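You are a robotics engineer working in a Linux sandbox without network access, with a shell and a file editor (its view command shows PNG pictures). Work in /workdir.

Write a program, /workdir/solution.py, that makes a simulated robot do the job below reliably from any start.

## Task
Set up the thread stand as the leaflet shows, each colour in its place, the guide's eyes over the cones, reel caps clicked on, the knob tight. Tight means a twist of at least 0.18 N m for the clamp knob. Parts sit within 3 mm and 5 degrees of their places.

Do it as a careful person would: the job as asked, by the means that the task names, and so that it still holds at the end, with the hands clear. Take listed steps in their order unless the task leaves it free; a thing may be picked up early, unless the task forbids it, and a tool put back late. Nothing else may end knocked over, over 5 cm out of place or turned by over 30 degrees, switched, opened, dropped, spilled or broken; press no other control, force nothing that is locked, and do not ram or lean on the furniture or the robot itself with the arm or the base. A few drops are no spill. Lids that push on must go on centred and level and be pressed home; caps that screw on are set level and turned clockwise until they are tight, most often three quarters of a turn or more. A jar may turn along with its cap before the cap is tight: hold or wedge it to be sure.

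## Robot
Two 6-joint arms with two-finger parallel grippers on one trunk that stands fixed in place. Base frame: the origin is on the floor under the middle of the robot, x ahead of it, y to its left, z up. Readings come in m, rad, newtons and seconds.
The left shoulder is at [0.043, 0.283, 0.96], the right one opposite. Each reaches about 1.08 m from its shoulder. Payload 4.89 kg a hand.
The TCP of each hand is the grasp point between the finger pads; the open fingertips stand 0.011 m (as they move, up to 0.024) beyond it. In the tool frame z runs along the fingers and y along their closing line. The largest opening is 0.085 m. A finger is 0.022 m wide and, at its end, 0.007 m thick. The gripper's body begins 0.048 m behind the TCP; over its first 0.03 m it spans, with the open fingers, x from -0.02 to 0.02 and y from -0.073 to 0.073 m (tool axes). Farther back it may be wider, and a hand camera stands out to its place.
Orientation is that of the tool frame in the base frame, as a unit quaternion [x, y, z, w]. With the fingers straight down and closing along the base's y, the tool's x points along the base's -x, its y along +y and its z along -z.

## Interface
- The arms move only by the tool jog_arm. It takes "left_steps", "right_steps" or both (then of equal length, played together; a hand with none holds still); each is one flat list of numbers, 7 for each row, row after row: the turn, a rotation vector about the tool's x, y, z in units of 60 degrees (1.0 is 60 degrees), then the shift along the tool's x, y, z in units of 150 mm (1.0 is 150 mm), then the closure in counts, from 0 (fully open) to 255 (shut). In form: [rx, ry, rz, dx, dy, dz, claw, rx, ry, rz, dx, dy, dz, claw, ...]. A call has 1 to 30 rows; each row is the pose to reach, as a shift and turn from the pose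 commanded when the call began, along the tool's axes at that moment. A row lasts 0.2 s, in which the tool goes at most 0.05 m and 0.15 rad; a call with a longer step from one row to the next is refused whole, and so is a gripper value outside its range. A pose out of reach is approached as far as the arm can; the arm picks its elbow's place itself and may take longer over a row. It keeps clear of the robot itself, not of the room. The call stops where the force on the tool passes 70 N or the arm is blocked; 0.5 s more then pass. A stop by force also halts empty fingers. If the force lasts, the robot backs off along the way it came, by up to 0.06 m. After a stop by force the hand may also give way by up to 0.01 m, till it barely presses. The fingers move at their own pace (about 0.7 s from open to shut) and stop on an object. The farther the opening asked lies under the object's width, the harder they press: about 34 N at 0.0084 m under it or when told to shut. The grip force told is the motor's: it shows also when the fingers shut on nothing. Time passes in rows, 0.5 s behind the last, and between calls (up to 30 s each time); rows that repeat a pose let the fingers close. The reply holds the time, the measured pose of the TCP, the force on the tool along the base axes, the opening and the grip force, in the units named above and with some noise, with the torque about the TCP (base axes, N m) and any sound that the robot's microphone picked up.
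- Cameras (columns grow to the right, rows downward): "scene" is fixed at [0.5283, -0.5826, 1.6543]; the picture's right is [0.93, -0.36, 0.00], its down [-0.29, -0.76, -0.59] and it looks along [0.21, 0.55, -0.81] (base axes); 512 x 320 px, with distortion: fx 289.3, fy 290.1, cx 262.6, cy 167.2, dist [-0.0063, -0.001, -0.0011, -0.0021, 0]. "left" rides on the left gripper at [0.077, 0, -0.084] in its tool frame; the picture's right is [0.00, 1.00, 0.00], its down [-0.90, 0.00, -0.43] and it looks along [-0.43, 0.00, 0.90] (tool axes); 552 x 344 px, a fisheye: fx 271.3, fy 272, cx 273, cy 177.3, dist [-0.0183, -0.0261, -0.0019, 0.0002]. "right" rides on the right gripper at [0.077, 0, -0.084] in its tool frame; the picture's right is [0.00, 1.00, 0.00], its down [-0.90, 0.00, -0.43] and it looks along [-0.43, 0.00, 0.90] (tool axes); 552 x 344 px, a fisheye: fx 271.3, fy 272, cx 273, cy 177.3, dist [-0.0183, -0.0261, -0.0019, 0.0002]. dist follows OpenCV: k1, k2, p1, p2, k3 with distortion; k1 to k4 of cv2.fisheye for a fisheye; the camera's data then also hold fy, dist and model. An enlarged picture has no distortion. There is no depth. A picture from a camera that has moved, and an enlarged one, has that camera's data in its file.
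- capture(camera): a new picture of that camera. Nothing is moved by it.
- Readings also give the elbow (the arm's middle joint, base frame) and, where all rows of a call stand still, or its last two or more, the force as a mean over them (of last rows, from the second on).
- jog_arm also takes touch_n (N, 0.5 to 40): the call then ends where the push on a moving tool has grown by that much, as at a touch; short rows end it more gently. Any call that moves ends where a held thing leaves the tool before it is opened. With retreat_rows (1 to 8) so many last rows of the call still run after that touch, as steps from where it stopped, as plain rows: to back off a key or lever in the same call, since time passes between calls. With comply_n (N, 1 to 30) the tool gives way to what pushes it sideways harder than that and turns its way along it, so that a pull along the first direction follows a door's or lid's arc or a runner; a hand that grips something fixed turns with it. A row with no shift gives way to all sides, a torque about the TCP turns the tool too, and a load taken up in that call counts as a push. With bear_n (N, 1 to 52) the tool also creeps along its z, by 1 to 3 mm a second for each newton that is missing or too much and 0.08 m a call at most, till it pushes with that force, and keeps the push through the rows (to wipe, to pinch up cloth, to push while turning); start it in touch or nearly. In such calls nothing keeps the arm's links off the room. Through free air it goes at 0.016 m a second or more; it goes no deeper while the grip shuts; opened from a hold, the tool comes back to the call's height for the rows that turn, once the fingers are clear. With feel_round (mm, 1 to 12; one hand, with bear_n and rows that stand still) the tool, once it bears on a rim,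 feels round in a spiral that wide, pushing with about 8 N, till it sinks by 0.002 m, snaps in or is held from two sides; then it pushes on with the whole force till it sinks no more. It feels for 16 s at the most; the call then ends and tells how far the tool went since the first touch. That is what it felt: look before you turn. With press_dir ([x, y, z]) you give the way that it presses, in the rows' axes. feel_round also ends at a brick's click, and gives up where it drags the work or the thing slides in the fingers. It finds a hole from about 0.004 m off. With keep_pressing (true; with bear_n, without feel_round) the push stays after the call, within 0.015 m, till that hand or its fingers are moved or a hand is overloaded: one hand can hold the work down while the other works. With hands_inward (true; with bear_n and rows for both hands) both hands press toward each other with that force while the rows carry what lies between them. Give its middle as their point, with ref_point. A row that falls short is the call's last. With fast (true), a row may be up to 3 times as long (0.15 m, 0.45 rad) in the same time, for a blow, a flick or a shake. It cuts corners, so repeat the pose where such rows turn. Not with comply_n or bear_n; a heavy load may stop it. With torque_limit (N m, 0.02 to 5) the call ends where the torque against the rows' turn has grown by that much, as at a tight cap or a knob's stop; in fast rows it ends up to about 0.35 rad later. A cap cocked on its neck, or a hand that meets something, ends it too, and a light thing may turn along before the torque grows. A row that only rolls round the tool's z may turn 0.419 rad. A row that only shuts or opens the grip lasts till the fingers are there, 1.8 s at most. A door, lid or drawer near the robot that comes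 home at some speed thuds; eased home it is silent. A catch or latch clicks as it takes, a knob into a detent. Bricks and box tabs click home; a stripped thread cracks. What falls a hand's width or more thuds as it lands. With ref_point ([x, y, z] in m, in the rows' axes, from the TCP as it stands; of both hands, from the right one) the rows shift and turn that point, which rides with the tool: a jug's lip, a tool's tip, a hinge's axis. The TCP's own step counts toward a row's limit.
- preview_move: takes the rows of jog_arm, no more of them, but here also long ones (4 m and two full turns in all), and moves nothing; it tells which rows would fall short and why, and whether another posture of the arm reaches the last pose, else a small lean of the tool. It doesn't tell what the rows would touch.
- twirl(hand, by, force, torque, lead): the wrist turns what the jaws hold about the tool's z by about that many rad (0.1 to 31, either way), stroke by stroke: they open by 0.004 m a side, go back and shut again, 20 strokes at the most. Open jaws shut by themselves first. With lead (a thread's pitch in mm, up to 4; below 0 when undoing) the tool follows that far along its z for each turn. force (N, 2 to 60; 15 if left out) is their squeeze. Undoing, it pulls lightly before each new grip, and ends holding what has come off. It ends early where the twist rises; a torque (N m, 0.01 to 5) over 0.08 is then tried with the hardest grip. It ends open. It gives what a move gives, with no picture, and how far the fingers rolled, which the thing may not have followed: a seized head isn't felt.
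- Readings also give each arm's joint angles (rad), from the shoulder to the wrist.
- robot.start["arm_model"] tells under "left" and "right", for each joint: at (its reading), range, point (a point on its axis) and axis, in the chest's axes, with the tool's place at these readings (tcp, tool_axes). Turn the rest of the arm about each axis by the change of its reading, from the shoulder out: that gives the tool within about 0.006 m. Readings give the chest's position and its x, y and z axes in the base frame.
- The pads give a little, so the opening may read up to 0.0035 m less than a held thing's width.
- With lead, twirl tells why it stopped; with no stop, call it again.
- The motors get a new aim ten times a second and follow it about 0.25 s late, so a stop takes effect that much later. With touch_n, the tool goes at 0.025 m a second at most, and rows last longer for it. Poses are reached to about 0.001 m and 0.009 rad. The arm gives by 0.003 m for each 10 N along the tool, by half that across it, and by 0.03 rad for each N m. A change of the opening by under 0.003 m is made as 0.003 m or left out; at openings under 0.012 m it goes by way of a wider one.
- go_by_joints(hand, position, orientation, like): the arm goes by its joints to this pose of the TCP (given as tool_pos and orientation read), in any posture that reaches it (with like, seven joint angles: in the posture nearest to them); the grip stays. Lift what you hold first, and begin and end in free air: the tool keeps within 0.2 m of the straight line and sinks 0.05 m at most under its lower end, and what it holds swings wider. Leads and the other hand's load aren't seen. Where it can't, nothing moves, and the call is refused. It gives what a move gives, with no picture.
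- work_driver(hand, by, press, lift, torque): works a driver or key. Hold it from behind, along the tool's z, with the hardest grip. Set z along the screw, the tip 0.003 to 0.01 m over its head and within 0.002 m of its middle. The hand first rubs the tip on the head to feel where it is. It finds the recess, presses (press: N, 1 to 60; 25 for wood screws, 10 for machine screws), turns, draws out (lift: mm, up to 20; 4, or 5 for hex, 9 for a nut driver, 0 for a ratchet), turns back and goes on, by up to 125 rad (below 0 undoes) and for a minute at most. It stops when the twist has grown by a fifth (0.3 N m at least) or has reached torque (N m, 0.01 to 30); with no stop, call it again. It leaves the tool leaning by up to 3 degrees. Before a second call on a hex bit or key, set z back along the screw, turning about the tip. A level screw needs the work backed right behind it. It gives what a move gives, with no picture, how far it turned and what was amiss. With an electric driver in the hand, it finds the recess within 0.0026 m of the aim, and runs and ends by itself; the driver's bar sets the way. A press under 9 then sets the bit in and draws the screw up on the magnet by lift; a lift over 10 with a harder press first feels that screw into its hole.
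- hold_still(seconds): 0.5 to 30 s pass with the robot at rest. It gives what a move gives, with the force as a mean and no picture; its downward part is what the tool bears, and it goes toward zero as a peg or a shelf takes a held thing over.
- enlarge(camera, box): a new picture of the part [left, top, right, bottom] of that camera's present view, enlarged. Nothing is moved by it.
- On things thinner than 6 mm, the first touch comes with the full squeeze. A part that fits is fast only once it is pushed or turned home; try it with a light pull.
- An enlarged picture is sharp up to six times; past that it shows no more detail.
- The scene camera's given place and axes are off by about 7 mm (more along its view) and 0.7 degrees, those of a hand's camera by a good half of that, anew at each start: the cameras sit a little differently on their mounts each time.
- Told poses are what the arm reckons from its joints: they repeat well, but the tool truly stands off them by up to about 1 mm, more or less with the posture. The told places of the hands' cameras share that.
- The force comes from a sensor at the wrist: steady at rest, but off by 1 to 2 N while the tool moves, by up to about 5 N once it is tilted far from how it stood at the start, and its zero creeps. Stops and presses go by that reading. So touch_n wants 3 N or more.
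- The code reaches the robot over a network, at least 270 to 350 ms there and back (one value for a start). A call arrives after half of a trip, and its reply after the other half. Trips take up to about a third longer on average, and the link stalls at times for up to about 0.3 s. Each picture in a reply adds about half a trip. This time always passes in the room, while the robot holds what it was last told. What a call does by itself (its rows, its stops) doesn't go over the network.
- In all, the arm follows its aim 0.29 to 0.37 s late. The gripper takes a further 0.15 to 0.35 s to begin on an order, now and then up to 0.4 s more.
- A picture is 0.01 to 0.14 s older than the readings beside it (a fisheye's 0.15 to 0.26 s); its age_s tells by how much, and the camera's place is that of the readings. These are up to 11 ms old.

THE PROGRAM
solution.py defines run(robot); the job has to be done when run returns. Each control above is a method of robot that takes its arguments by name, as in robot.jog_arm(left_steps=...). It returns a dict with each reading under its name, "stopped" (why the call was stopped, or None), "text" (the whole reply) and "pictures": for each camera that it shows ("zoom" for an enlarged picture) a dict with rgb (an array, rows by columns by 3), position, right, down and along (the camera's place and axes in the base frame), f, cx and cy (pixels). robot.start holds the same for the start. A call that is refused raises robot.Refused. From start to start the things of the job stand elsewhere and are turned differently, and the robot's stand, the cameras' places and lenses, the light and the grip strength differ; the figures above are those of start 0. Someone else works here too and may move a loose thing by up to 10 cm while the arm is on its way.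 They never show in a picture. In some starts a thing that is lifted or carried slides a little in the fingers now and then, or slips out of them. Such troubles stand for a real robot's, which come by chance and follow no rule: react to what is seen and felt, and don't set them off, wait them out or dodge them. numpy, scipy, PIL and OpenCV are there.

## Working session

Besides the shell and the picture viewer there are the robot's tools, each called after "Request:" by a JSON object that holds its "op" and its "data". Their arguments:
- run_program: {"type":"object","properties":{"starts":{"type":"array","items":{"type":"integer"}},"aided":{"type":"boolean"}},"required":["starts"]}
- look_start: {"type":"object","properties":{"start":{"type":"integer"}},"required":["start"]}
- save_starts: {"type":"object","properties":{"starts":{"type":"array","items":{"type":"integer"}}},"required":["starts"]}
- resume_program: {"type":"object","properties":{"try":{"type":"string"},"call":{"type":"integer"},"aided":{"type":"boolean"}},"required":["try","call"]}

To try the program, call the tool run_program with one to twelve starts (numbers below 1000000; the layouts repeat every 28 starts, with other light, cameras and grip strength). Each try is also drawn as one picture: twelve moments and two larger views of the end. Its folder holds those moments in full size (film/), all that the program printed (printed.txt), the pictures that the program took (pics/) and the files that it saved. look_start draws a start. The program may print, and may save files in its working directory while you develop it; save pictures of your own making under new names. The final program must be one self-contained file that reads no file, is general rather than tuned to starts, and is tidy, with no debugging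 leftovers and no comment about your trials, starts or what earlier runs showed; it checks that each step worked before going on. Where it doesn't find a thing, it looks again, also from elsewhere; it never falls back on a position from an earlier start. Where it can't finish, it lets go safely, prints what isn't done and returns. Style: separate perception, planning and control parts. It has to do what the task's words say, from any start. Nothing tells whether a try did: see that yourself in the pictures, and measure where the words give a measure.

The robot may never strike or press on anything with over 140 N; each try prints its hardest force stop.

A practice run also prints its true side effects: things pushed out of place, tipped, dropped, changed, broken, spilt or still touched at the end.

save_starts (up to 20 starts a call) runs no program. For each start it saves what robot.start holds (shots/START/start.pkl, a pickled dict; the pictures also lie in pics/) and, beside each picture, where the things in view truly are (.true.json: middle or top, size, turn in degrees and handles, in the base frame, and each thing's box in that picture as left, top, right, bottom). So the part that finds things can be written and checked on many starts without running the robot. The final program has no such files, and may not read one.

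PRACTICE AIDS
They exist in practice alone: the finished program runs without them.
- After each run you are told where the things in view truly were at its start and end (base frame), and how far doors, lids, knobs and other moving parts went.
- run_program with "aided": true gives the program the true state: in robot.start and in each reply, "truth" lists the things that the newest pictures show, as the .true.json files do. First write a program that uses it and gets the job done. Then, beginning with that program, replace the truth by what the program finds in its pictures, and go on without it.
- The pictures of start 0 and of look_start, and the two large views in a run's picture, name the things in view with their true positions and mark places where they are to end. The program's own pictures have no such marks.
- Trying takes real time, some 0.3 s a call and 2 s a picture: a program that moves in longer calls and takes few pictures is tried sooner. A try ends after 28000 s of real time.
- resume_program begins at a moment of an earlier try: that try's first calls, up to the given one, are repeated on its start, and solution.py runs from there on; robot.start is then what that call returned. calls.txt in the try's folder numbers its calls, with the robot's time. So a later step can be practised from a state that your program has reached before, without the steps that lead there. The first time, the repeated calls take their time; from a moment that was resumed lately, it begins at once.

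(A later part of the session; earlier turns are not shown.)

```bash
cd /workdir; cat dev/e_job.py
```

```text
# ======================================================================================
# The job
# ======================================================================================

OVER_PARTS, OVER_MAST = 0.135, 0.25  # heights over the table that clear the loose parts, and the mast
ATTEMPTS, MOST_MOVES = 7, 6
SEATED = 0.003  # a part that stops no higher than this over its seat is home
TIGHT = 0.28  # N m
MOST_TURNS = 11
# Sets of views of the table: the camera's place (y toward the hand's own side), azimuth and lean in degrees.
LOOKOUTS = [[((0.56, 0.14, 1.25), 0, 14), ((0.56, 0.42, 1.25), 0, 14)],
            [((0.72, 0.52, 1.22), -65, 4), ((0.66, 0.08, 1.22), 35, 0)],
            [((0.68, 0.32, 1.20), -20, 20), ((0.50, 0.25, 1.20), 10, -5)]]


class Job:
    """What is known of the table, and the steps that change it."""

    def __init__(self, robot):
        self.arms = {hand: Arm(robot, hand) for hand in HANDS}
        self.busy = None
        self.things, self.mounted = [], []
        self.top = None
        self.plan = None
        self.wary = True
        JOB.append(self)  # DEV

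    def one(self, kind):
        return next((thing for thing in self.things if thing.kind == kind), None)

    def loose(self, kind):
        return [thing for thing in self.things if thing.kind == kind and thing not in self.mounted]

    @property
    def holding(self):
        return next((arm for arm in self.arms.values() if arm.held), None)

    # ---- Getting about

    def travel(self, arm, goal, headroom=OVER_MAST):
        arm.move(plan_route(arm.body, arm.aim, goal, self.things, headroom))

    def park(self, arm):
        self.travel(arm, Pose([0.42, SIDE[arm.hand] * 0.5, 1.12], tool_axes(0, 0)))

    def engage(self, hand):
        """Gives that arm, after the other one has got out of its way."""
        if self.busy not in (None, hand):
            self.park(self.arms[self.busy])
        self.busy = hand
        return self.arms[hand]

    # ---- Looking

    def overview(self, lookouts):
        views = []
        for hand in sorted(HANDS[::-1], key=lambda hand: hand != self.busy):
            arm = self.engage(hand)
            for place, azimuth, lean in lookouts:
                axes = tool_axes(SIDE[hand] * azimuth * DEG, lean * DEG)
                goal = Pose(np.array(place) * [1, SIDE[hand], 1] - axes @ CAMERA_PLACE, axes)
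                if arm.held:
                    goal = goal.raised(max(TABLE_HEIGHT + OVER_MAST + arm.body.depth(goal) - goal.p[2], 0))
                else:
                    arm.set_opening(WIDEST)
                self.travel(arm, within_reach(hand, goal))
                views.append(arm.look(past_load=True))
        return views

    def close_views(self, base):
        views = []
        for hand in sorted(HANDS, key=lambda hand: hand != self.busy):
            arm = self.engage(hand)
            for distance in (0.34, 0.38, 0.42, 0.46):
                goal = within_reach(hand, viewpoint(base.pose.p, distance, -SIDE[hand] * 85 * DEG, 10 * DEG))
                if arm.body.room(goal, skin_of(self.things)) > 0.04:
                    break
            self.travel(arm, goal)
            views.append(arm.look(MEDIUM))
        return views

    def survey(self):
        """Calibrates the cameras on the base, finds the kit and reads the leaflet; gives the places in order."""
        mounts = [arm.mount for arm in self.arms.values()]
        for lookouts in [LOOKOUTS[0]] + LOOKOUTS:
            for mount in mounts:
                mount[:] = 0
            views = self.overview(lookouts)
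            self.top = table_top(views)
            base = find_base(views, self.top)
            if not base or calibrate(base, views, mounts) < 0.7:
                continue
            self.things = [base]
            self.take_stock(views)
            support = calibrate(base, views + self.close_views(base), mounts, self.things[1:])
            say("calibrated %.2f" % support, base.pose.p, "%.1f" % (base.pose.yaw / DEG), mm(mounts[0]), mm(mounts[1]))  # DEV
            if support > 0.78:
                break
        else:
            raise Setback("the base could not be made out")
        for lookouts in LOOKOUTS[1:] + [None]:
            self.take_stock(views)
            leaflet = self.one("leaflet")
            cones = leaflet and read_colours(leaflet, views, CONE_COLOURS, CONE_DRAWINGS)
            reels = leaflet and read_colours(leaflet, views, REEL_COLOURS, REEL_DRAWINGS)
            if cones and reels and not self.missing():
                return assembly_places(cones, reels)
            say("survey again:", self.missing(), cones, reels)  # DEV
            if lookouts:
                views = views[-4:] * bool(self.missing()) + self.overview(lookouts)
        raise Setback(f"not made out: {', '.join(self.missing()) or 'the colours on the leaflet'}")

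    def missing(self):
        """The kinds of which fewer are accounted for than the kit has."""
        known = [thing.kind for thing in self.things] + [arm.held.kind for arm in self.arms.values() if arm.held]
        return [kind for kind, count in EXPECTED.items() for _ in range(count - known.count(kind))]

    def examine(self, kind, trace):
        """Takes a close look at a patch that may be a part of that kind, however it lies; tells whether it is."""
        arm = self.engage("left" if trace.p[1] > 0 else "right")
        arm.set_opening(WIDEST)
        views = []
        for tool in vantage_points(arm.hand, trace.p, self.things):
            self.travel(arm, tool, OVER_PARTS)
            views.append(arm.look())
        fit = locate_fallen(kind, trace, views, self.things)
        thing = Thing(kind, fit.pose)
        say("   examined", kind, "sup %.2f" % fit.support, fit.pose.p, "tilt %.0f" % (fit.pose.tilt / DEG))  # DEV
        if fit.support > 0.58 and not overlaps(thing, self.things):
            self.things.append(thing)
        return thing in self.things

    def take_stock(self, views, closely=False):
        """Keeps the loose things that are still where they were, and looks for the others.

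        Parts that may have fallen over are told from afar by their colour alone and then looked at `closely`.
        """
        for thing in [t for t in self.things if t.kind != "base" and t not in self.mounted]:
            fit = locate_loose(thing, views, self.things)
            if fit.support > least_support(thing.kind):
                thing.pose = fit.pose
            elif fit.count > 20:
                self.things.remove(thing)
        for kind in dict.fromkeys(self.missing()):
            if kind == "mast" and self.one("block"):
                fit = locate_mast(self.one("block").pose.raised(MAST_IN_BLOCK), views, self.things)
                self.things += [Thing(kind, fit.pose)] * int(fit.support > least_support(kind))
            elif kind != "mast" and not (closely and kind in FALLEN):
                self.things += find(kind, self.missing().count(kind), views, self.things, self.top)
        for kind in [kind for kind in self.missing() if closely and kind in FALLEN]:
            any(self.examine(kind, trace) for trace in traces(kind, views, self.things, self.top)[:3])
        for t in self.things: note("   ", t.kind, t.pose.p, "%.0f" % (t.pose.yaw / DEG))  # DEV

    def look_round(self, wanted):
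        """Looks over the table anew, from other places too as long as something is not found."""
        for lookouts in LOOKOUTS:
            views = self.overview(lookouts)
            base = self.one("base")
            fit = locate_loose(base, views, self.things)
            if fit.support < 0.7:
                found = find_base(views, self.top, base, self.mounted)
                fit = locate_loose(found, views, []) if found else fit
            self.move_base(fit.pose)
            self.take_stock(views, closely=not self.holding)
            say("   looked round: base %.2f" % fit.support, "missing", self.missing())  # DEV
            if fit.support > 0.45 and not set(self.missing()) - {"block", "leaflet"}:
                return
        if wanted in self.missing() and not self.loose(wanted):
            raise Failure(f"the {wanted} is not to be found")

    def move_base(self, pose):
        base = self.one("base")
        shift = pose * base.pose.inverse()
        for thing in [base] + self.mounted:
            thing.pose = shift * thing.pose

    def track(self, kind, view, hiding=()):
        """Brings the pose of a host up to date."""
        host = self.one(kind)
        yaws = np.arange(-7, 8) * DEG if kind == "guide" else (0.0,)
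        fit = fit_pose(host, [view], self.things + list(hiding), HOST_SPREADS[kind], 0.005, yaws)
        note("track", kind, show(fit, host.pose))  # DEV
        if fit.count < 20:
            return
        if fit.support < 0.5:
            raise Setback(f"the {kind} is not where it was")
        if kind == "base":
            self.move_base(fit.pose)
        else:
            host.pose = fit.pose

    def watch(self, view, place, hiding=()):
        """Objects if something has turned up near where the hand is going."""
        area = strangers(view, self.things + list(hiding), place, self.top)
        if area: note("strangers", area * 1e6)  # DEV
        if self.wary and area > 0.0004:
            raise Setback("something has been moved")

    # ---- Taking a part

    def refit(self, part, view):
        fit = locate_loose(part, [view], self.things)
        note("refit", part.kind, show(fit, part.pose))  # DEV
        if part.toppled and fit.count < 60:
            return
        if fit.support < least_support(part.kind) - 0.1 * part.toppled:
            self.things.remove(part)
            raise Setback(f"the {part.kind} is not where it was")
        turned = abs(wrap(fit.pose.yaw - part.pose.yaw)) > 1
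        part.pose = fit.pose
        if turned:
            raise Setback(f"the {part.kind} stands the other way round")

    def take(self, plan):
        arm, part = self.engage(plan.hand), plan.part
        arm.set_opening(plan.grip.width + SPARE_TO_TAKE)
        grasp = part.pose * plan.take
        lowest = grasp.p[2] - arm.body.depth(grasp)
        over, high = part.skin()[:, 2].max() + 0.02 - lowest, TABLE_HEIGHT + OVER_PARTS - lowest
        self.travel(arm, within_reach(arm.hand, grasp.raised(max(over, high))), OVER_PARTS)
        view = arm.look()
        self.refit(part, view)
        self.watch(view, part.middle)
        if high > over + 0.02:
            arm.move(glide(arm.aim, within_reach(arm.hand, (part.pose * plan.take).raised(over)), 0.02))
            self.refit(part, arm.look(MEDIUM))
        grasp = part.pose * plan.take
        arm.move(glide(arm.aim, within_reach(arm.hand, grasp.raised(over - 0.012))))
        arm.approach(grasp)
        arm.grip(0)
        if not -0.004 < arm.opening - plan.grip.width < 0.003:
            arm.grip(plan.grip.width + SPARE_TO_TAKE)
            raise Setback(f"the fingers did not close on the {part.kind}")
        in_hand = arm.tool.inverse() * part.pose
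        arm.held = Thing(part.kind, in_hand.shifted([0, -in_hand.apply(plan.grip.point)[1], 0]))
        self.things.remove(part)
        self.plan = plan
        seat = plan.place.pose(self.things)
        on_host = np.linalg.norm((part.pose.p - seat.p)[:2]) < 0.01
        arm.rise(max(LIFT * (0.5 + 0.5 * (part.kind == "mast")),
                     on_host * (seat.p[2] + plan.place.rise + 0.01 - part.pose.p[2])), 0.01)

    # ---- Putting it in its place

    def still_holds(self, arm):
        if arm.held and arm.opening < self.plan.grip.width - 0.005:
            arm.held = None
        return arm.held is not None

    def sight(self, arm, place, height_known=False):
        """Looks at the part in the fingers and at its host; gives the tool's pose that seats the part."""
        if not self.still_holds(arm):
            raise Setback(f"the {place.kind} has slipped from the fingers")
        view = arm.look()
        fit = locate_held(arm.held, view, self.things, height_known)
        note("held", place.kind, show(fit, arm.load.pose), "in tool", mm(view.tool.local(fit.pose.p) - arm.held.pose.p))  # DEV
        if fit.support > 0.45:
            arm.held.pose = view.tool.inverse() * fit.pose
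        if place.host:
            self.track(place.host, view, [arm.load])
        seat, yaw = place.pose(self.things).p, arm.load.pose.yaw
        self.watch(view, seat, [arm.load])
        if place.host and place.kind in PERIODS:
            yaw += wrap(self.one("base").pose.yaw - yaw, PERIODS[place.kind])
        return Pose(seat, yaw_turn(yaw)) * arm.held.pose.inverse()

    def lower(self, arm, goal, top, bottom, marks, force=5.0):
        """Lowers the part from `top` toward `bottom` over its seat till it touches; gives the height reached."""
        arm.feel_along([goal.raised(height) for height in descent(top, bottom, marks)], force)
        return arm.tool.p[2] - goal.p[2]

    def enter(self, arm, place, goal, bottom):
        """Sets the part onto its host, trying beside the aim where it meets the rim; gives the height reached."""
        top, bite = place.rise + 0.004, BITES.get(place.kind, 0.006)
        for tries, shift in enumerate([np.zeros(3)] + search_pattern()):
            aim = goal.shifted(shift)
            arm.move([aim.raised(top)])
            height = self.lower(arm, aim, top, bottom, (place.rise, bottom + 0.006))
            note("enter", tries, mm(shift), "height", mm(height))  # DEV
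            if not place.host or height < place.rise - bite:
                self.tries = tries  # DEV
                return goal, height
            arm.move([Pose([*arm.aim.p[:2], goal.p[2] + max(top, height + 0.004)], arm.aim.R)])
            if tries == 0:
                arm.held.pose = arm.tool.inverse() * slide_along_sight(arm.load.pose, arm.tool, place.rise - height)
                arm.move([goal.raised(place.rise + HOVER).shifted(self.sidestep(place))])
                goal = self.sight(arm, place, height_known=True)
        raise Setback(f"the {place.kind} does not go on")

    def sidestep(self, place):
        """The guide would hide the mast, so it is looked at from beside it."""
        return -0.035 * self.one("base").pose.R[:, 1] * (place.host == "mast")

    def press_home(self, arm, place, goal, height):
        """Brings a part that is on its host the rest of the way down."""
        if place.kind == "cap":
            for force in (15, 24, 32):
                arm.bear_down(force, 4)
                if arm.heard("snap"):
                    return
            raise Setback("the cap does not click on")
        for _ in range(3):
            if height < SEATED + self.plan.drop:
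                return
            if place.kind == "guide":
                arm.bear_down(7, 3)
                height = arm.tool.p[2] - goal.p[2]
            else:
                arm.aim = arm.tool
                eased = Pose([*arm.aim.p[:2], goal.p[2]], arm.aim.R)
                height = self.lower(arm, eased, height, self.plan.drop or -0.006, (0,), 8.0)
            note("press", mm(height))  # DEV
        if height > place.rise - 0.015 and place.kind == "mast":
            raise Setback("the mast does not go down")

    def let_go(self, arm, pose):
        """Leaves the part, which should now be at that pose, and lifts the hand clear of it."""
        part = Thing(arm.held.kind, pose)
        arm.grip(self.plan.grip.width + SPARE_TO_LEAVE)
        arm.aim, arm.held = arm.tool, None
        self.things.append(part)
        arm.rise(max(part.skin()[:, 2].max() + 0.02 - (arm.aim.p[2] - arm.body.depth(arm.aim)), 0.02))
        return part

    def put(self, arm):
        """Sets the held part down as planned; gives it, and whether it was felt to reach its seat."""
        plan, place = self.plan, self.plan.place
        hover = (place.pose(self.things) * plan.put).raised(place.rise + HOVER)
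        self.travel(arm, hover.shifted(self.sidestep(place)), OVER_PARTS)
        goal = self.sight(arm, place)
        goal, height = self.enter(arm, place, goal, plan.drop or -0.007)
        first = height  # DEV
        if place.host and place.kind != "knob":
            self.press_home(arm, place, goal, height)
        self.info = "%s %s%d tries %d h %.1f>%.1f" % (place.kind, arm.hand[0], round(np.arcsin(-plan.take.R[2, 0]) / DEG), self.tries, 1000 * first, 1000 * (arm.tool.p[2] - goal.p[2]))  # DEV
        felt_home = arm.tool.p[2] - goal.p[2] < SEATED
        return self.let_go(arm, goal * arm.held.pose), felt_home

    def turn_over(self, arm):
        """Sets a part that had toppled down in its new way, and looks how it has settled."""
        goal = self.plan.place.seat * self.plan.put
        self.travel(arm, goal.raised(HOVER), OVER_PARTS)
        self.lower(arm, goal, HOVER, -0.002, (0,), 4.0)
        part = self.let_go(arm, arm.load.pose)
        self.things.remove(part)
        heading = np.arctan2(part.pose.R[1, 2], part.pose.R[0, 2])
        if not self.examine(part.kind, Pose(part.pose.apply(FALLEN[part.kind][1] * UP), yaw_turn(heading))):
            raise Setback(f"the {part.kind} has not stayed where it was set down")

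    def check(self, arm, part, place, felt_home):
        """Looks whether the part sits in its place; where it does not, notes where it is stuck."""
        view = arm.look()
        self.track("base", view)
        seat = Pose(place.pose(self.things).p, part.pose.R)
        fit = locate_seated(Thing(part.kind, seat), place.rise, view, [t for t in self.things if t is not part])
        off = seat.inverse() * fit.pose
        say(self.info, "| sup %.2f" % fit.support, mm(off.p), "tilt %.1f yaw %.1f" % (off.tilt / DEG, off.yaw / DEG))  # DEV
        highest = 0.01 if part.kind in ("knob", "mast") else SEATED + 0.002 * felt_home
        if (fit.support < least_support(part.kind) or np.linalg.norm(off.p[:2]) > 0.004 or off.p[2] > highest
                or off.tilt > 5 * DEG):
            part.pose = fit.pose
            raise Setback(f"the {part.kind} does not sit in its place")
        part.pose = fit.pose if part.kind == "guide" else place.pose(self.things)
        self.mounted.append(part)

    def fit_part(self, place):
        """One try at a step of the leaflet; the part may have to be stood up or brought nearer first."""
        for _ in range(MOST_MOVES):
            if not self.holding:
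                plan = plan_step(self.loose(place.kind), place, self.things, self.top)
                if not plan:
                    raise Setback(f"there is no way to bring the {place.kind} to its place")
                note("==", place.kind, plan.hand, "cost %.1f" % plan.cost, plan.grip, plan.drop, plan.place.host)  # DEV
                self.take(plan)
            elif not self.plan.turning:
                self.plan = replan_put(self.plan, self.holding.held, place, self.things, self.top)
            arm = self.engage(self.plan.hand)
            if self.plan.turning:
                self.turn_over(arm)
                continue
            part, felt_home = self.put(arm)
            if self.plan.place is place:
                return self.check(arm, part, place, felt_home)
            say("staged", self.info)  # DEV
        raise Setback(f"the {place.kind} could not be brought to its place")

    # ---- The knob

    def inspect_knob(self, arm):
        """Looks at the top of the mast; gives the knob's height over the guide and the guide's turn on the base."""
        view, knob = arm.look(), self.one("knob")
        self.track("base", view)
        self.track("guide", view)
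        seat = Pose(self.one("guide").pose.apply(GUIDE_TOP * UP))
        fit = locate_seated(Thing("knob", seat), 0.01, view, [t for t in self.things if t is not knob])
        note("knob", show(fit, seat))  # DEV
        if fit.support < least_support("knob"):
            self.mounted.remove(knob)
            raise Setback("the knob is not on the mast")
        knob.pose = Pose([*(seat.p + fit.pose.p)[:2] / 2, seat.p[2]])
        return fit.pose.p[2] - seat.p[2], wrap(self.one("guide").pose.yaw - self.one("base").pose.yaw)

    def go_to_knob(self, place):
        """Brings the open hand over the knob; gives the arm and the strokes that it can make there."""
        if self.one("knob") not in self.mounted:
            self.fit_part(place)
        strokes = plan_strokes(self.one("knob"), self.things)
        if not strokes:
            raise Setback("there is no way to turn the knob")
        arm = self.engage(strokes.hand)
        arm.set_opening(KNOB_GRIP.width + SPARE_TO_TAKE)
        self.travel(arm, (Pose(self.one("knob").pose.p) * strokes.tool).raised(LIFT), OVER_PARTS)
        return arm, strokes

    def straddle_knob(self, arm, strokes):
        """Lowers the open fingers round the knob; gives its axis and the tool's pose."""
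        axis = self.one("knob").pose.p
        start = Pose(axis) * strokes.tool
        arm.move([start.raised(0.026)])
        arm.approach(start)
        return axis, start

    def tighten(self, place):
        """Screws the knob down stroke by stroke; once it binds, it is wrenched tight."""
        arm, strokes = self.go_to_knob(place)
        binding = self.inspect_knob(arm)[0] < 0.0015
        axis, start = self.straddle_knob(arm, strokes)
        turned = 0.0
        while not (binding and arm.wrench(axis, -20 * DEG, TIGHT)):
            if not binding:
                arm.grip(0)
            if abs(arm.opening - KNOB_GRIP.width) > 0.004 or turned > MOST_TURNS * 2 * np.pi:
                arm.grip(KNOB_GRIP.width + SPARE_TO_TAKE)
                raise Setback("the knob does not get tight")
            binding = not binding and bool(arm.swing(axis, -strokes.sweep, 0.13, torque_limit=0.6 * TIGHT))
            swept = wrap(azimuth_of(start) - azimuth_of(arm.tool))
            turned += swept
            note("stroke %.0f" % (swept / DEG), binding)  # DEV
            arm.grip(KNOB_GRIP.width + 0.012)
            arm.swing(axis, swept, 0.135)
            arm.follow([start])
        say("tight after %.2f turns" % (turned / 2 / np.pi))  # DEV
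        arm.grip(KNOB_GRIP.width + SPARE_TO_TAKE)
        arm.rise(LIFT)

    def straighten(self, place):
        """Tightening turns the guide as far as the mast has play; the mast is turned back, with little torque."""
        arm, strokes = self.go_to_knob(place)
        for _ in range(4):
            height, askew = self.inspect_knob(arm)
            say("knob height %.1f, guide askew %.1f" % (1000 * height, askew / DEG))  # DEV
            if height > 0.003:
                raise Setback("the knob is not down on the guide")
            if abs(askew) < 1.5 * DEG:
                return
            axis, start = self.straddle_knob(arm, strokes)
            arm.wrench(axis, -askew, 0.25 * TIGHT)
            arm.grip(KNOB_GRIP.width + SPARE_TO_TAKE)
            arm.move([start.raised(LIFT)])
        if abs(self.inspect_knob(arm)[1]) > 4 * DEG:
            raise Setback("the guide stands askew")

    # ---- The whole

    def persist(self, action, place):
        """Does a step; after a setback it frees the hand, looks over the table and tries again."""
        for attempt in range(ATTEMPTS):
            self.wary = attempt == 0
            try:
                if attempt:
                    self.back_off()
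                    self.look_round(place.kind)
                return action(place)
            except Setback as setback:
                print(f"{place.kind}: {setback}")
                note("SETBACK", setback)  # DEV
        raise Failure(f"the {place.kind} could not be fitted")

    def back_off(self):
        arm = self.arms[self.busy]
        self.still_holds(arm)
        arm.aim = arm.tool
        arm.follow([within_reach(arm.hand, pose) for pose in glide(arm.aim, arm.aim.raised(LIFT), 0.01)])

    def withdraw(self):
        """Sets down what a hand still holds, and takes the hands away."""
        for arm in sorted(self.arms.values(), key=lambda arm: arm.hand != self.busy):
            if self.still_holds(arm) and self.plan.turning:
                self.turn_over(self.engage(arm.hand))
            elif arm.held:
                self.wary = False
                self.plan = replan_put(self.plan, arm.held, None, self.things, self.top)
                self.put(self.engage(arm.hand))
        if self.busy:
            self.park(self.arms[self.busy])


def run(robot):
    job = Job(robot)
    to_do = ["find the kit"]
    try:
        places = job.survey()
        steps = [(f"fit the {place.kind}", job.fit_part, place) for place in places]
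        steps += [("tighten the knob", job.tighten, places[-1]), ("straighten the guide", job.straighten, places[-1])]
        to_do = [name for name, _, _ in steps]
        for _, action, place in steps:
            job.persist(action, place)
            to_do.pop(0)
    except (Setback, Failure, robot.Refused) as reason:
        print(f"Stopped: {reason}. Not done: {', '.join(to_do)}.")
    try:
        job.withdraw()
    except (Setback, robot.Refused) as reason:
        print(f"The hands could not be taken away: {reason}.")
    if not to_do:
        print("The thread stand is set up.")
```

```bash
cd /workdir; cat dev/d_control.py dev/x_debug.py dev/x_exp3.py; cat tmp/t21.py
```

```text
# ======================================================================================
# Control
# ======================================================================================

WIDE, MEDIUM = (103, 0, 443, 340), (143, 0, 403, 260)  # parts of a hand camera's picture


class Arm:
    """One arm with its gripper and camera. Rows count from the commanded pose, so that is kept track of."""

    def __init__(self, robot, hand):
        self.robot, self.hand = robot, hand
        self.reply = robot.start
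        self.aim = self.tool
        self.claw = 0
        self.mount = np.zeros(6)
        self.held = None

    def reading(self, name):
        return np.array(self.reply[f"{self.hand}_{name}"], float)

    @property
    def tool(self):
        return Pose(self.reading("tool_pos"), Rotation.from_quat(self.reading("orientation")).as_matrix())

    @property
    def opening(self):
        return float(self.reading("opening"))

    @property
    def load(self):
        """The held thing where it is now."""
        return Thing(self.held.kind, self.tool * self.held.pose)

    @property
    def body(self):
        return Body(self.hand, max(self.opening, WIDEST * (1 - self.claw / 255)), self.held)

    def set_opening(self, opening):
        """Takes effect with the next rows."""
        self.claw = float(np.clip(255 * (1 - opening / WIDEST), 0, 255))

    def rows(self, poses):
        steps = []
        for pose in poses:
            step = self.aim.inverse() * pose
            steps += [*turn_vector(step.R) / (60 * DEG), *step.p / 0.15, self.claw]
        return {f"{self.hand}_steps": [float(value) for value in steps]}

    def take_reply(self, reply, asked, free):
        """Notes a reply. In free air the aim is drawn toward the measured pose, so that it cannot drift."""
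        self.reply = reply
        error = asked.inverse() * self.tool
        astray = np.linalg.norm(error.p) > 0.002 or np.linalg.norm(turn_vector(error.R)) > 0.015
        share = 1.0 if reply["stopped"] or (free and astray) else 0.15 * free
        self.aim = asked * Pose(share * error.p, turn(share * turn_vector(error.R)))

    def follow(self, poses, free=True, **options):
        """Goes through the poses, a row each; tells why the arm stopped, if it did."""
        rows, last = [], self.aim
        for pose in poses:
            rows += glide(last, pose, 0.049)
            last = pose
        while rows:
            turned = [np.linalg.norm(turn_vector(self.aim.R.T @ row.R)) > 2.9 for row in rows[:28]]
            count = turned.index(True) if any(turned) else len(turned)
            part, rows = rows[:count], rows[count:]
            self.take_reply(self.robot.jog_arm(**self.rows(part), **options), part[-1], free)
            note("  jog", self.hand, len(part), {k: v for k, v in options.items() if k != "press_dir"}, (self.reply["stopped"] or "")[:110], "t", self.reply.get("t"), "p", self.tool.p, "off", 1000 * (self.tool.p - part[-1].p), "F", self.reading("contact_force"), "M", self.reading("moment"), "open %.4f" % self.opening, [l for l in self.reply["text"].splitlines() if l.startswith("heard")])  # DEV
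            if self.reply["stopped"]:
                return self.reply["stopped"]
        return None

    def move(self, poses):
        """Goes along a way through free air and comes to rest."""
        stopped = self.follow(poses + poses[-1:])
        if stopped:
            raise Setback(f"the {self.hand} arm was stopped: {stopped}")

    def grip(self, opening):
        """Opens or shuts the fingers where the hand stands."""
        self.set_opening(opening)
        self.follow([self.aim], free=False)

    def feel_along(self, poses, force):
        """Goes along a straight way till something is touched; tells whether it was."""
        start, way = self.aim, poses[-1].p - self.aim.p
        if not self.follow(poses, free=False, touch_n=force):
            return False
        if "measured" not in self.reply["stopped"]:
            self.aim = Pose(start.p + way * (way @ (self.tool.p - start.p)) / (way @ way), self.aim.R)
        return True

    def approach(self, goal):
        """Goes straight to the goal, where nothing should be in the way."""
        if self.feel_along(glide(self.aim, goal, 0.005), 4.5):
            raise Setback(f"the {self.hand} hand touched something on its way")

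    def bear_down(self, force, spiral):
        """Pushes down with that force and feels round for the way in."""
        down = [float(value) for value in self.aim.R.T @ -UP]
        self.follow([self.aim] * 4, free=False, bear_n=force, feel_round=spiral, press_dir=down)
        self.aim = self.tool

    def swing(self, axis, angle, pace, **options):
        """Turns the hand about an upright axis; tells why it stopped, if it did."""
        count = int(np.ceil(abs(angle) / pace))
        rows = [self.aim.nudged([0, 0, 0, 0, 0, angle * (i + 1) / count], Pose(axis)) for i in range(count)]
        return self.follow(rows, free=False, **options)

    def twist(self, axis):
        """The torque on the tool about an upright axis."""
        return self.reading("moment")[2] + np.cross(self.tool.p - axis, self.reading("contact_force"))[2]

    def wrench(self, axis, angle, torque):
        """Shuts the fingers and turns by `angle` at most, in steps; tells whether `torque` was met at rest."""
        self.follow([self.aim] * 3, free=False)
        unloaded, way, left = self.twist(axis), np.sign(angle), abs(angle)
        self.grip(0)
        while True:
            met = way * (unloaded - self.twist(axis))
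            note("wrench left %.1f met %.3f az %.1f" % (left / DEG, met, azimuth_of(self.tool) / DEG))  # DEV
            if met >= torque or left <= 0:
                return met >= torque
            step = min((2.0 if met < 0.04 else 0.8) * DEG, left)
            self.follow([self.aim.nudged([0, 0, 0, 0, 0, way * step], Pose(axis))] * 3, free=False)
            left -= step

    def rise(self, height, pace=0.015):
        self.move([within_reach(self.hand, pose) for pose in glide(self.aim, self.aim.raised(height), pace)])

    def heard(self, sound):
        return any(sound in line for line in self.reply["text"].splitlines() if line.startswith("heard"))

    def look(self, box=WIDE, past_load=False):
        picture = self.robot.enlarge(camera=self.hand, box=list(box))["pictures"]["zoom"]
        view = View(picture, self.tool, self.opening, self.mount, self.held if past_load else None)
        keep_view(self, view)  # DEV
        return view


import pickle, time
np.set_printoptions(precision=4, suppress=True, linewidth=250)
LOG = open("log.txt", "w")
VIEWS = []
def note(*a):
    print(*a, file=LOG, flush=True)
def say(*a):
    print(*a); note(*a)
def keep_view(arm, view):
    VIEWS.append(dict(hand=arm.hand, tool=(view.tool.p, view.tool.R), opening=view.opening, mount=arm.mount.copy(), told=view.told.p,
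                      held=arm.held and (arm.held.kind, arm.held.pose.p, arm.held.pose.R),
                      things=[(t.kind, t.pose.p, t.pose.R) for t in JOB[0].things]))
    note("  view", len(VIEWS) - 1, "t", arm.reply.get("t"))
    pickle.dump(VIEWS, open("views.pkl", "wb"))
JOB = []
def mm(v): return np.round(1000 * np.asarray(v), 1)
def show(fit, ref):
    d = ref.inverse() * fit.pose
    return "sup %.2f n %d shift %s turn %s" % (fit.support, fit.count, mm(fit.pose.p - ref.p), np.round(turn_vector(fit.pose.R @ ref.R.T) / DEG, 1))


def run(robot):
    """drops parts in order to see how they lie"""
    job = Job(robot); job.survey(); self = job; job.wary = False
    rng = np.random.default_rng(int(1e4 * abs(job.one("base").pose.p[0])))
    truths = []
    def tell(tag):
        r = robot.capture(camera="scene")
        T = r.get("truth") or []
        if isinstance(T, dict): T = T.get("things", T)
        truths.append((tag, len(VIEWS), T)); pickle.dump(truths, open("truths.pkl", "wb"))
        return T
    tell("start")
    for kind in ["knob", "cap", "cushion", "holder", "cap", "green reel", "red cone", "guide", "mast"]:
        try:
            part = [t for t in job.loose(kind) if not getattr(t, "dropped", 0)][0]
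            far = [t for t in job.things if t is not part]
            plan = None
            for spot in free_spots(Thing("red cone", part.pose), job.things if kind == "mast" else far, job.top, 6):
                plan = plan_transfer(part, Place(kind, None, Pose(spot.seat.p, yaw_turn(part.pose.yaw))), job.things)
                if plan: break
            job.take(plan); arm = job.holding
            h = rng.uniform(0.06, 0.16)
            goal = (plan.place.seat * plan.put).raised(h)
            job.travel(arm, goal, OVER_PARTS)
            lean = rng.choice([-1, 1]) * rng.uniform(25, 45) * DEG
            g2 = goal * Pose(R=turn([0, lean, 0]))
            if not Posture(arm.hand, g2).holds(0.01): g2 = goal * Pose(R=turn([0, -lean, 0]))
            arm.move([g2]); arm.look()
            arm.grip(WIDEST); arm.held = None; arm.follow([arm.aim] * 8)
            note("dropped", kind, h, lean / DEG, goal.p)
            arm.rise(0.05)
            T = tell(kind)
        except (Setback, AttributeError, IndexError) as e:
            say(kind, e); job.back_off()
            if job.holding: job.holding.grip(WIDEST); job.holding.held = None
    for lookouts in LOOKOUTS:
        job.overview(lookouts); tell("overview")
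    T = tell("end")
    for t in T:
        if t.get("tilt", 0) < 8 or t["centre"][2] < 0.7: continue
        c = np.array(t["centre"]); hand = "left" if c[1] > 0 else "right"
        arm = job.engage(hand)
        for az, d in ((0, 0.24), (SIDE[hand] * -70, 0.24), (SIDE[hand] * 30, 0.19)):
            try:
                job.travel(arm, within_reach(hand, viewpoint(c, d, az * DEG, 10 * DEG)), OVER_PARTS)
                arm.look(); note("close", t["name"], len(VIEWS) - 1)
            except Setback as e:
                note(e)
    tell("last")
exec(open('/workdir/dev/off.py').read())
rng=np.random.default_rng(int(sys.argv[1])); top=np.float32((GRID[...,0]>.57)&(GRID[...,0]<1.28)&(GRID[...,1]>-.63)&(GRID[...,1]<.67))
places=assembly_places(CONE_COLOURS,REEL_COLOURS)
def lean(t): return np.arcsin(-t.R[2,0])/DEG
for it in range(int(sys.argv[2])):
    s=rng.integers(28); T=layout(s); n=rng.choice([0,1,4,7,9,9,11,13,13]); place=places[n]
    for p in places[:n]:
        t=[t for t in T if t.kind==p.kind and not hasattr(t,'m')][0]; t.pose=p.pose([x for x in T if x is not t]); t.m=1
    part=[t for t in T if t.kind==place.kind and not hasattr(t,'m')][0]; home=part.pose.p; oth=[t for t in T if t is not part]
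    while 1:
        ways=[w for w in resting_ways(part.kind,rng.uniform(0,7))if w[2,2]<.9]; tl=rng.choice(RESTING_TILTS[part.kind]); ways=[w for w in ways if abs(np.arccos(np.clip(w[2,2],-1,1))/DEG-tl)<1]
        part.pose=resting(part.kind,ways[rng.integers(len(ways))],BOUNDS[part.kind].centre,home+rng.normal(0,.07,3),.74)
        if part.skin()[:,0].min()>.57 and abs(part.middle[1])<.6 and min(o.distance(part.skin()).min() for o in oth)>0: break
    gap=min(o.distance(part.skin()).min() for o in oth)
    line_=f'{s:2d} {part.kind:11s} tilt {part.pose.tilt/DEG:3.0f} at {part.middle[0]:.2f} {part.middle[1]:5.2f} gap {gap*1e3:2.0f}:'; t0=time.time()
    for step in range(4):
        plan=plan_recovery(part,place,T,top)
        if not plan: line_+=' NONE'; break
        Q=plan.place.pose(T); line_+=f' [{plan.hand[0]} c{plan.cost:.0f} {lean(part.pose*plan.take):.0f}>{lean(Q*plan.put):.0f} t{Q.tilt/DEG:.0f} d{(Thing(part.kind,Q).skin()[:,2].min()-.74)*1e3:.0f}]'
        if Q.tilt<45*DEG: break
        part.pose=Q
    print(line_,'%.0fs'%(time.time()-t0),flush=True)
```

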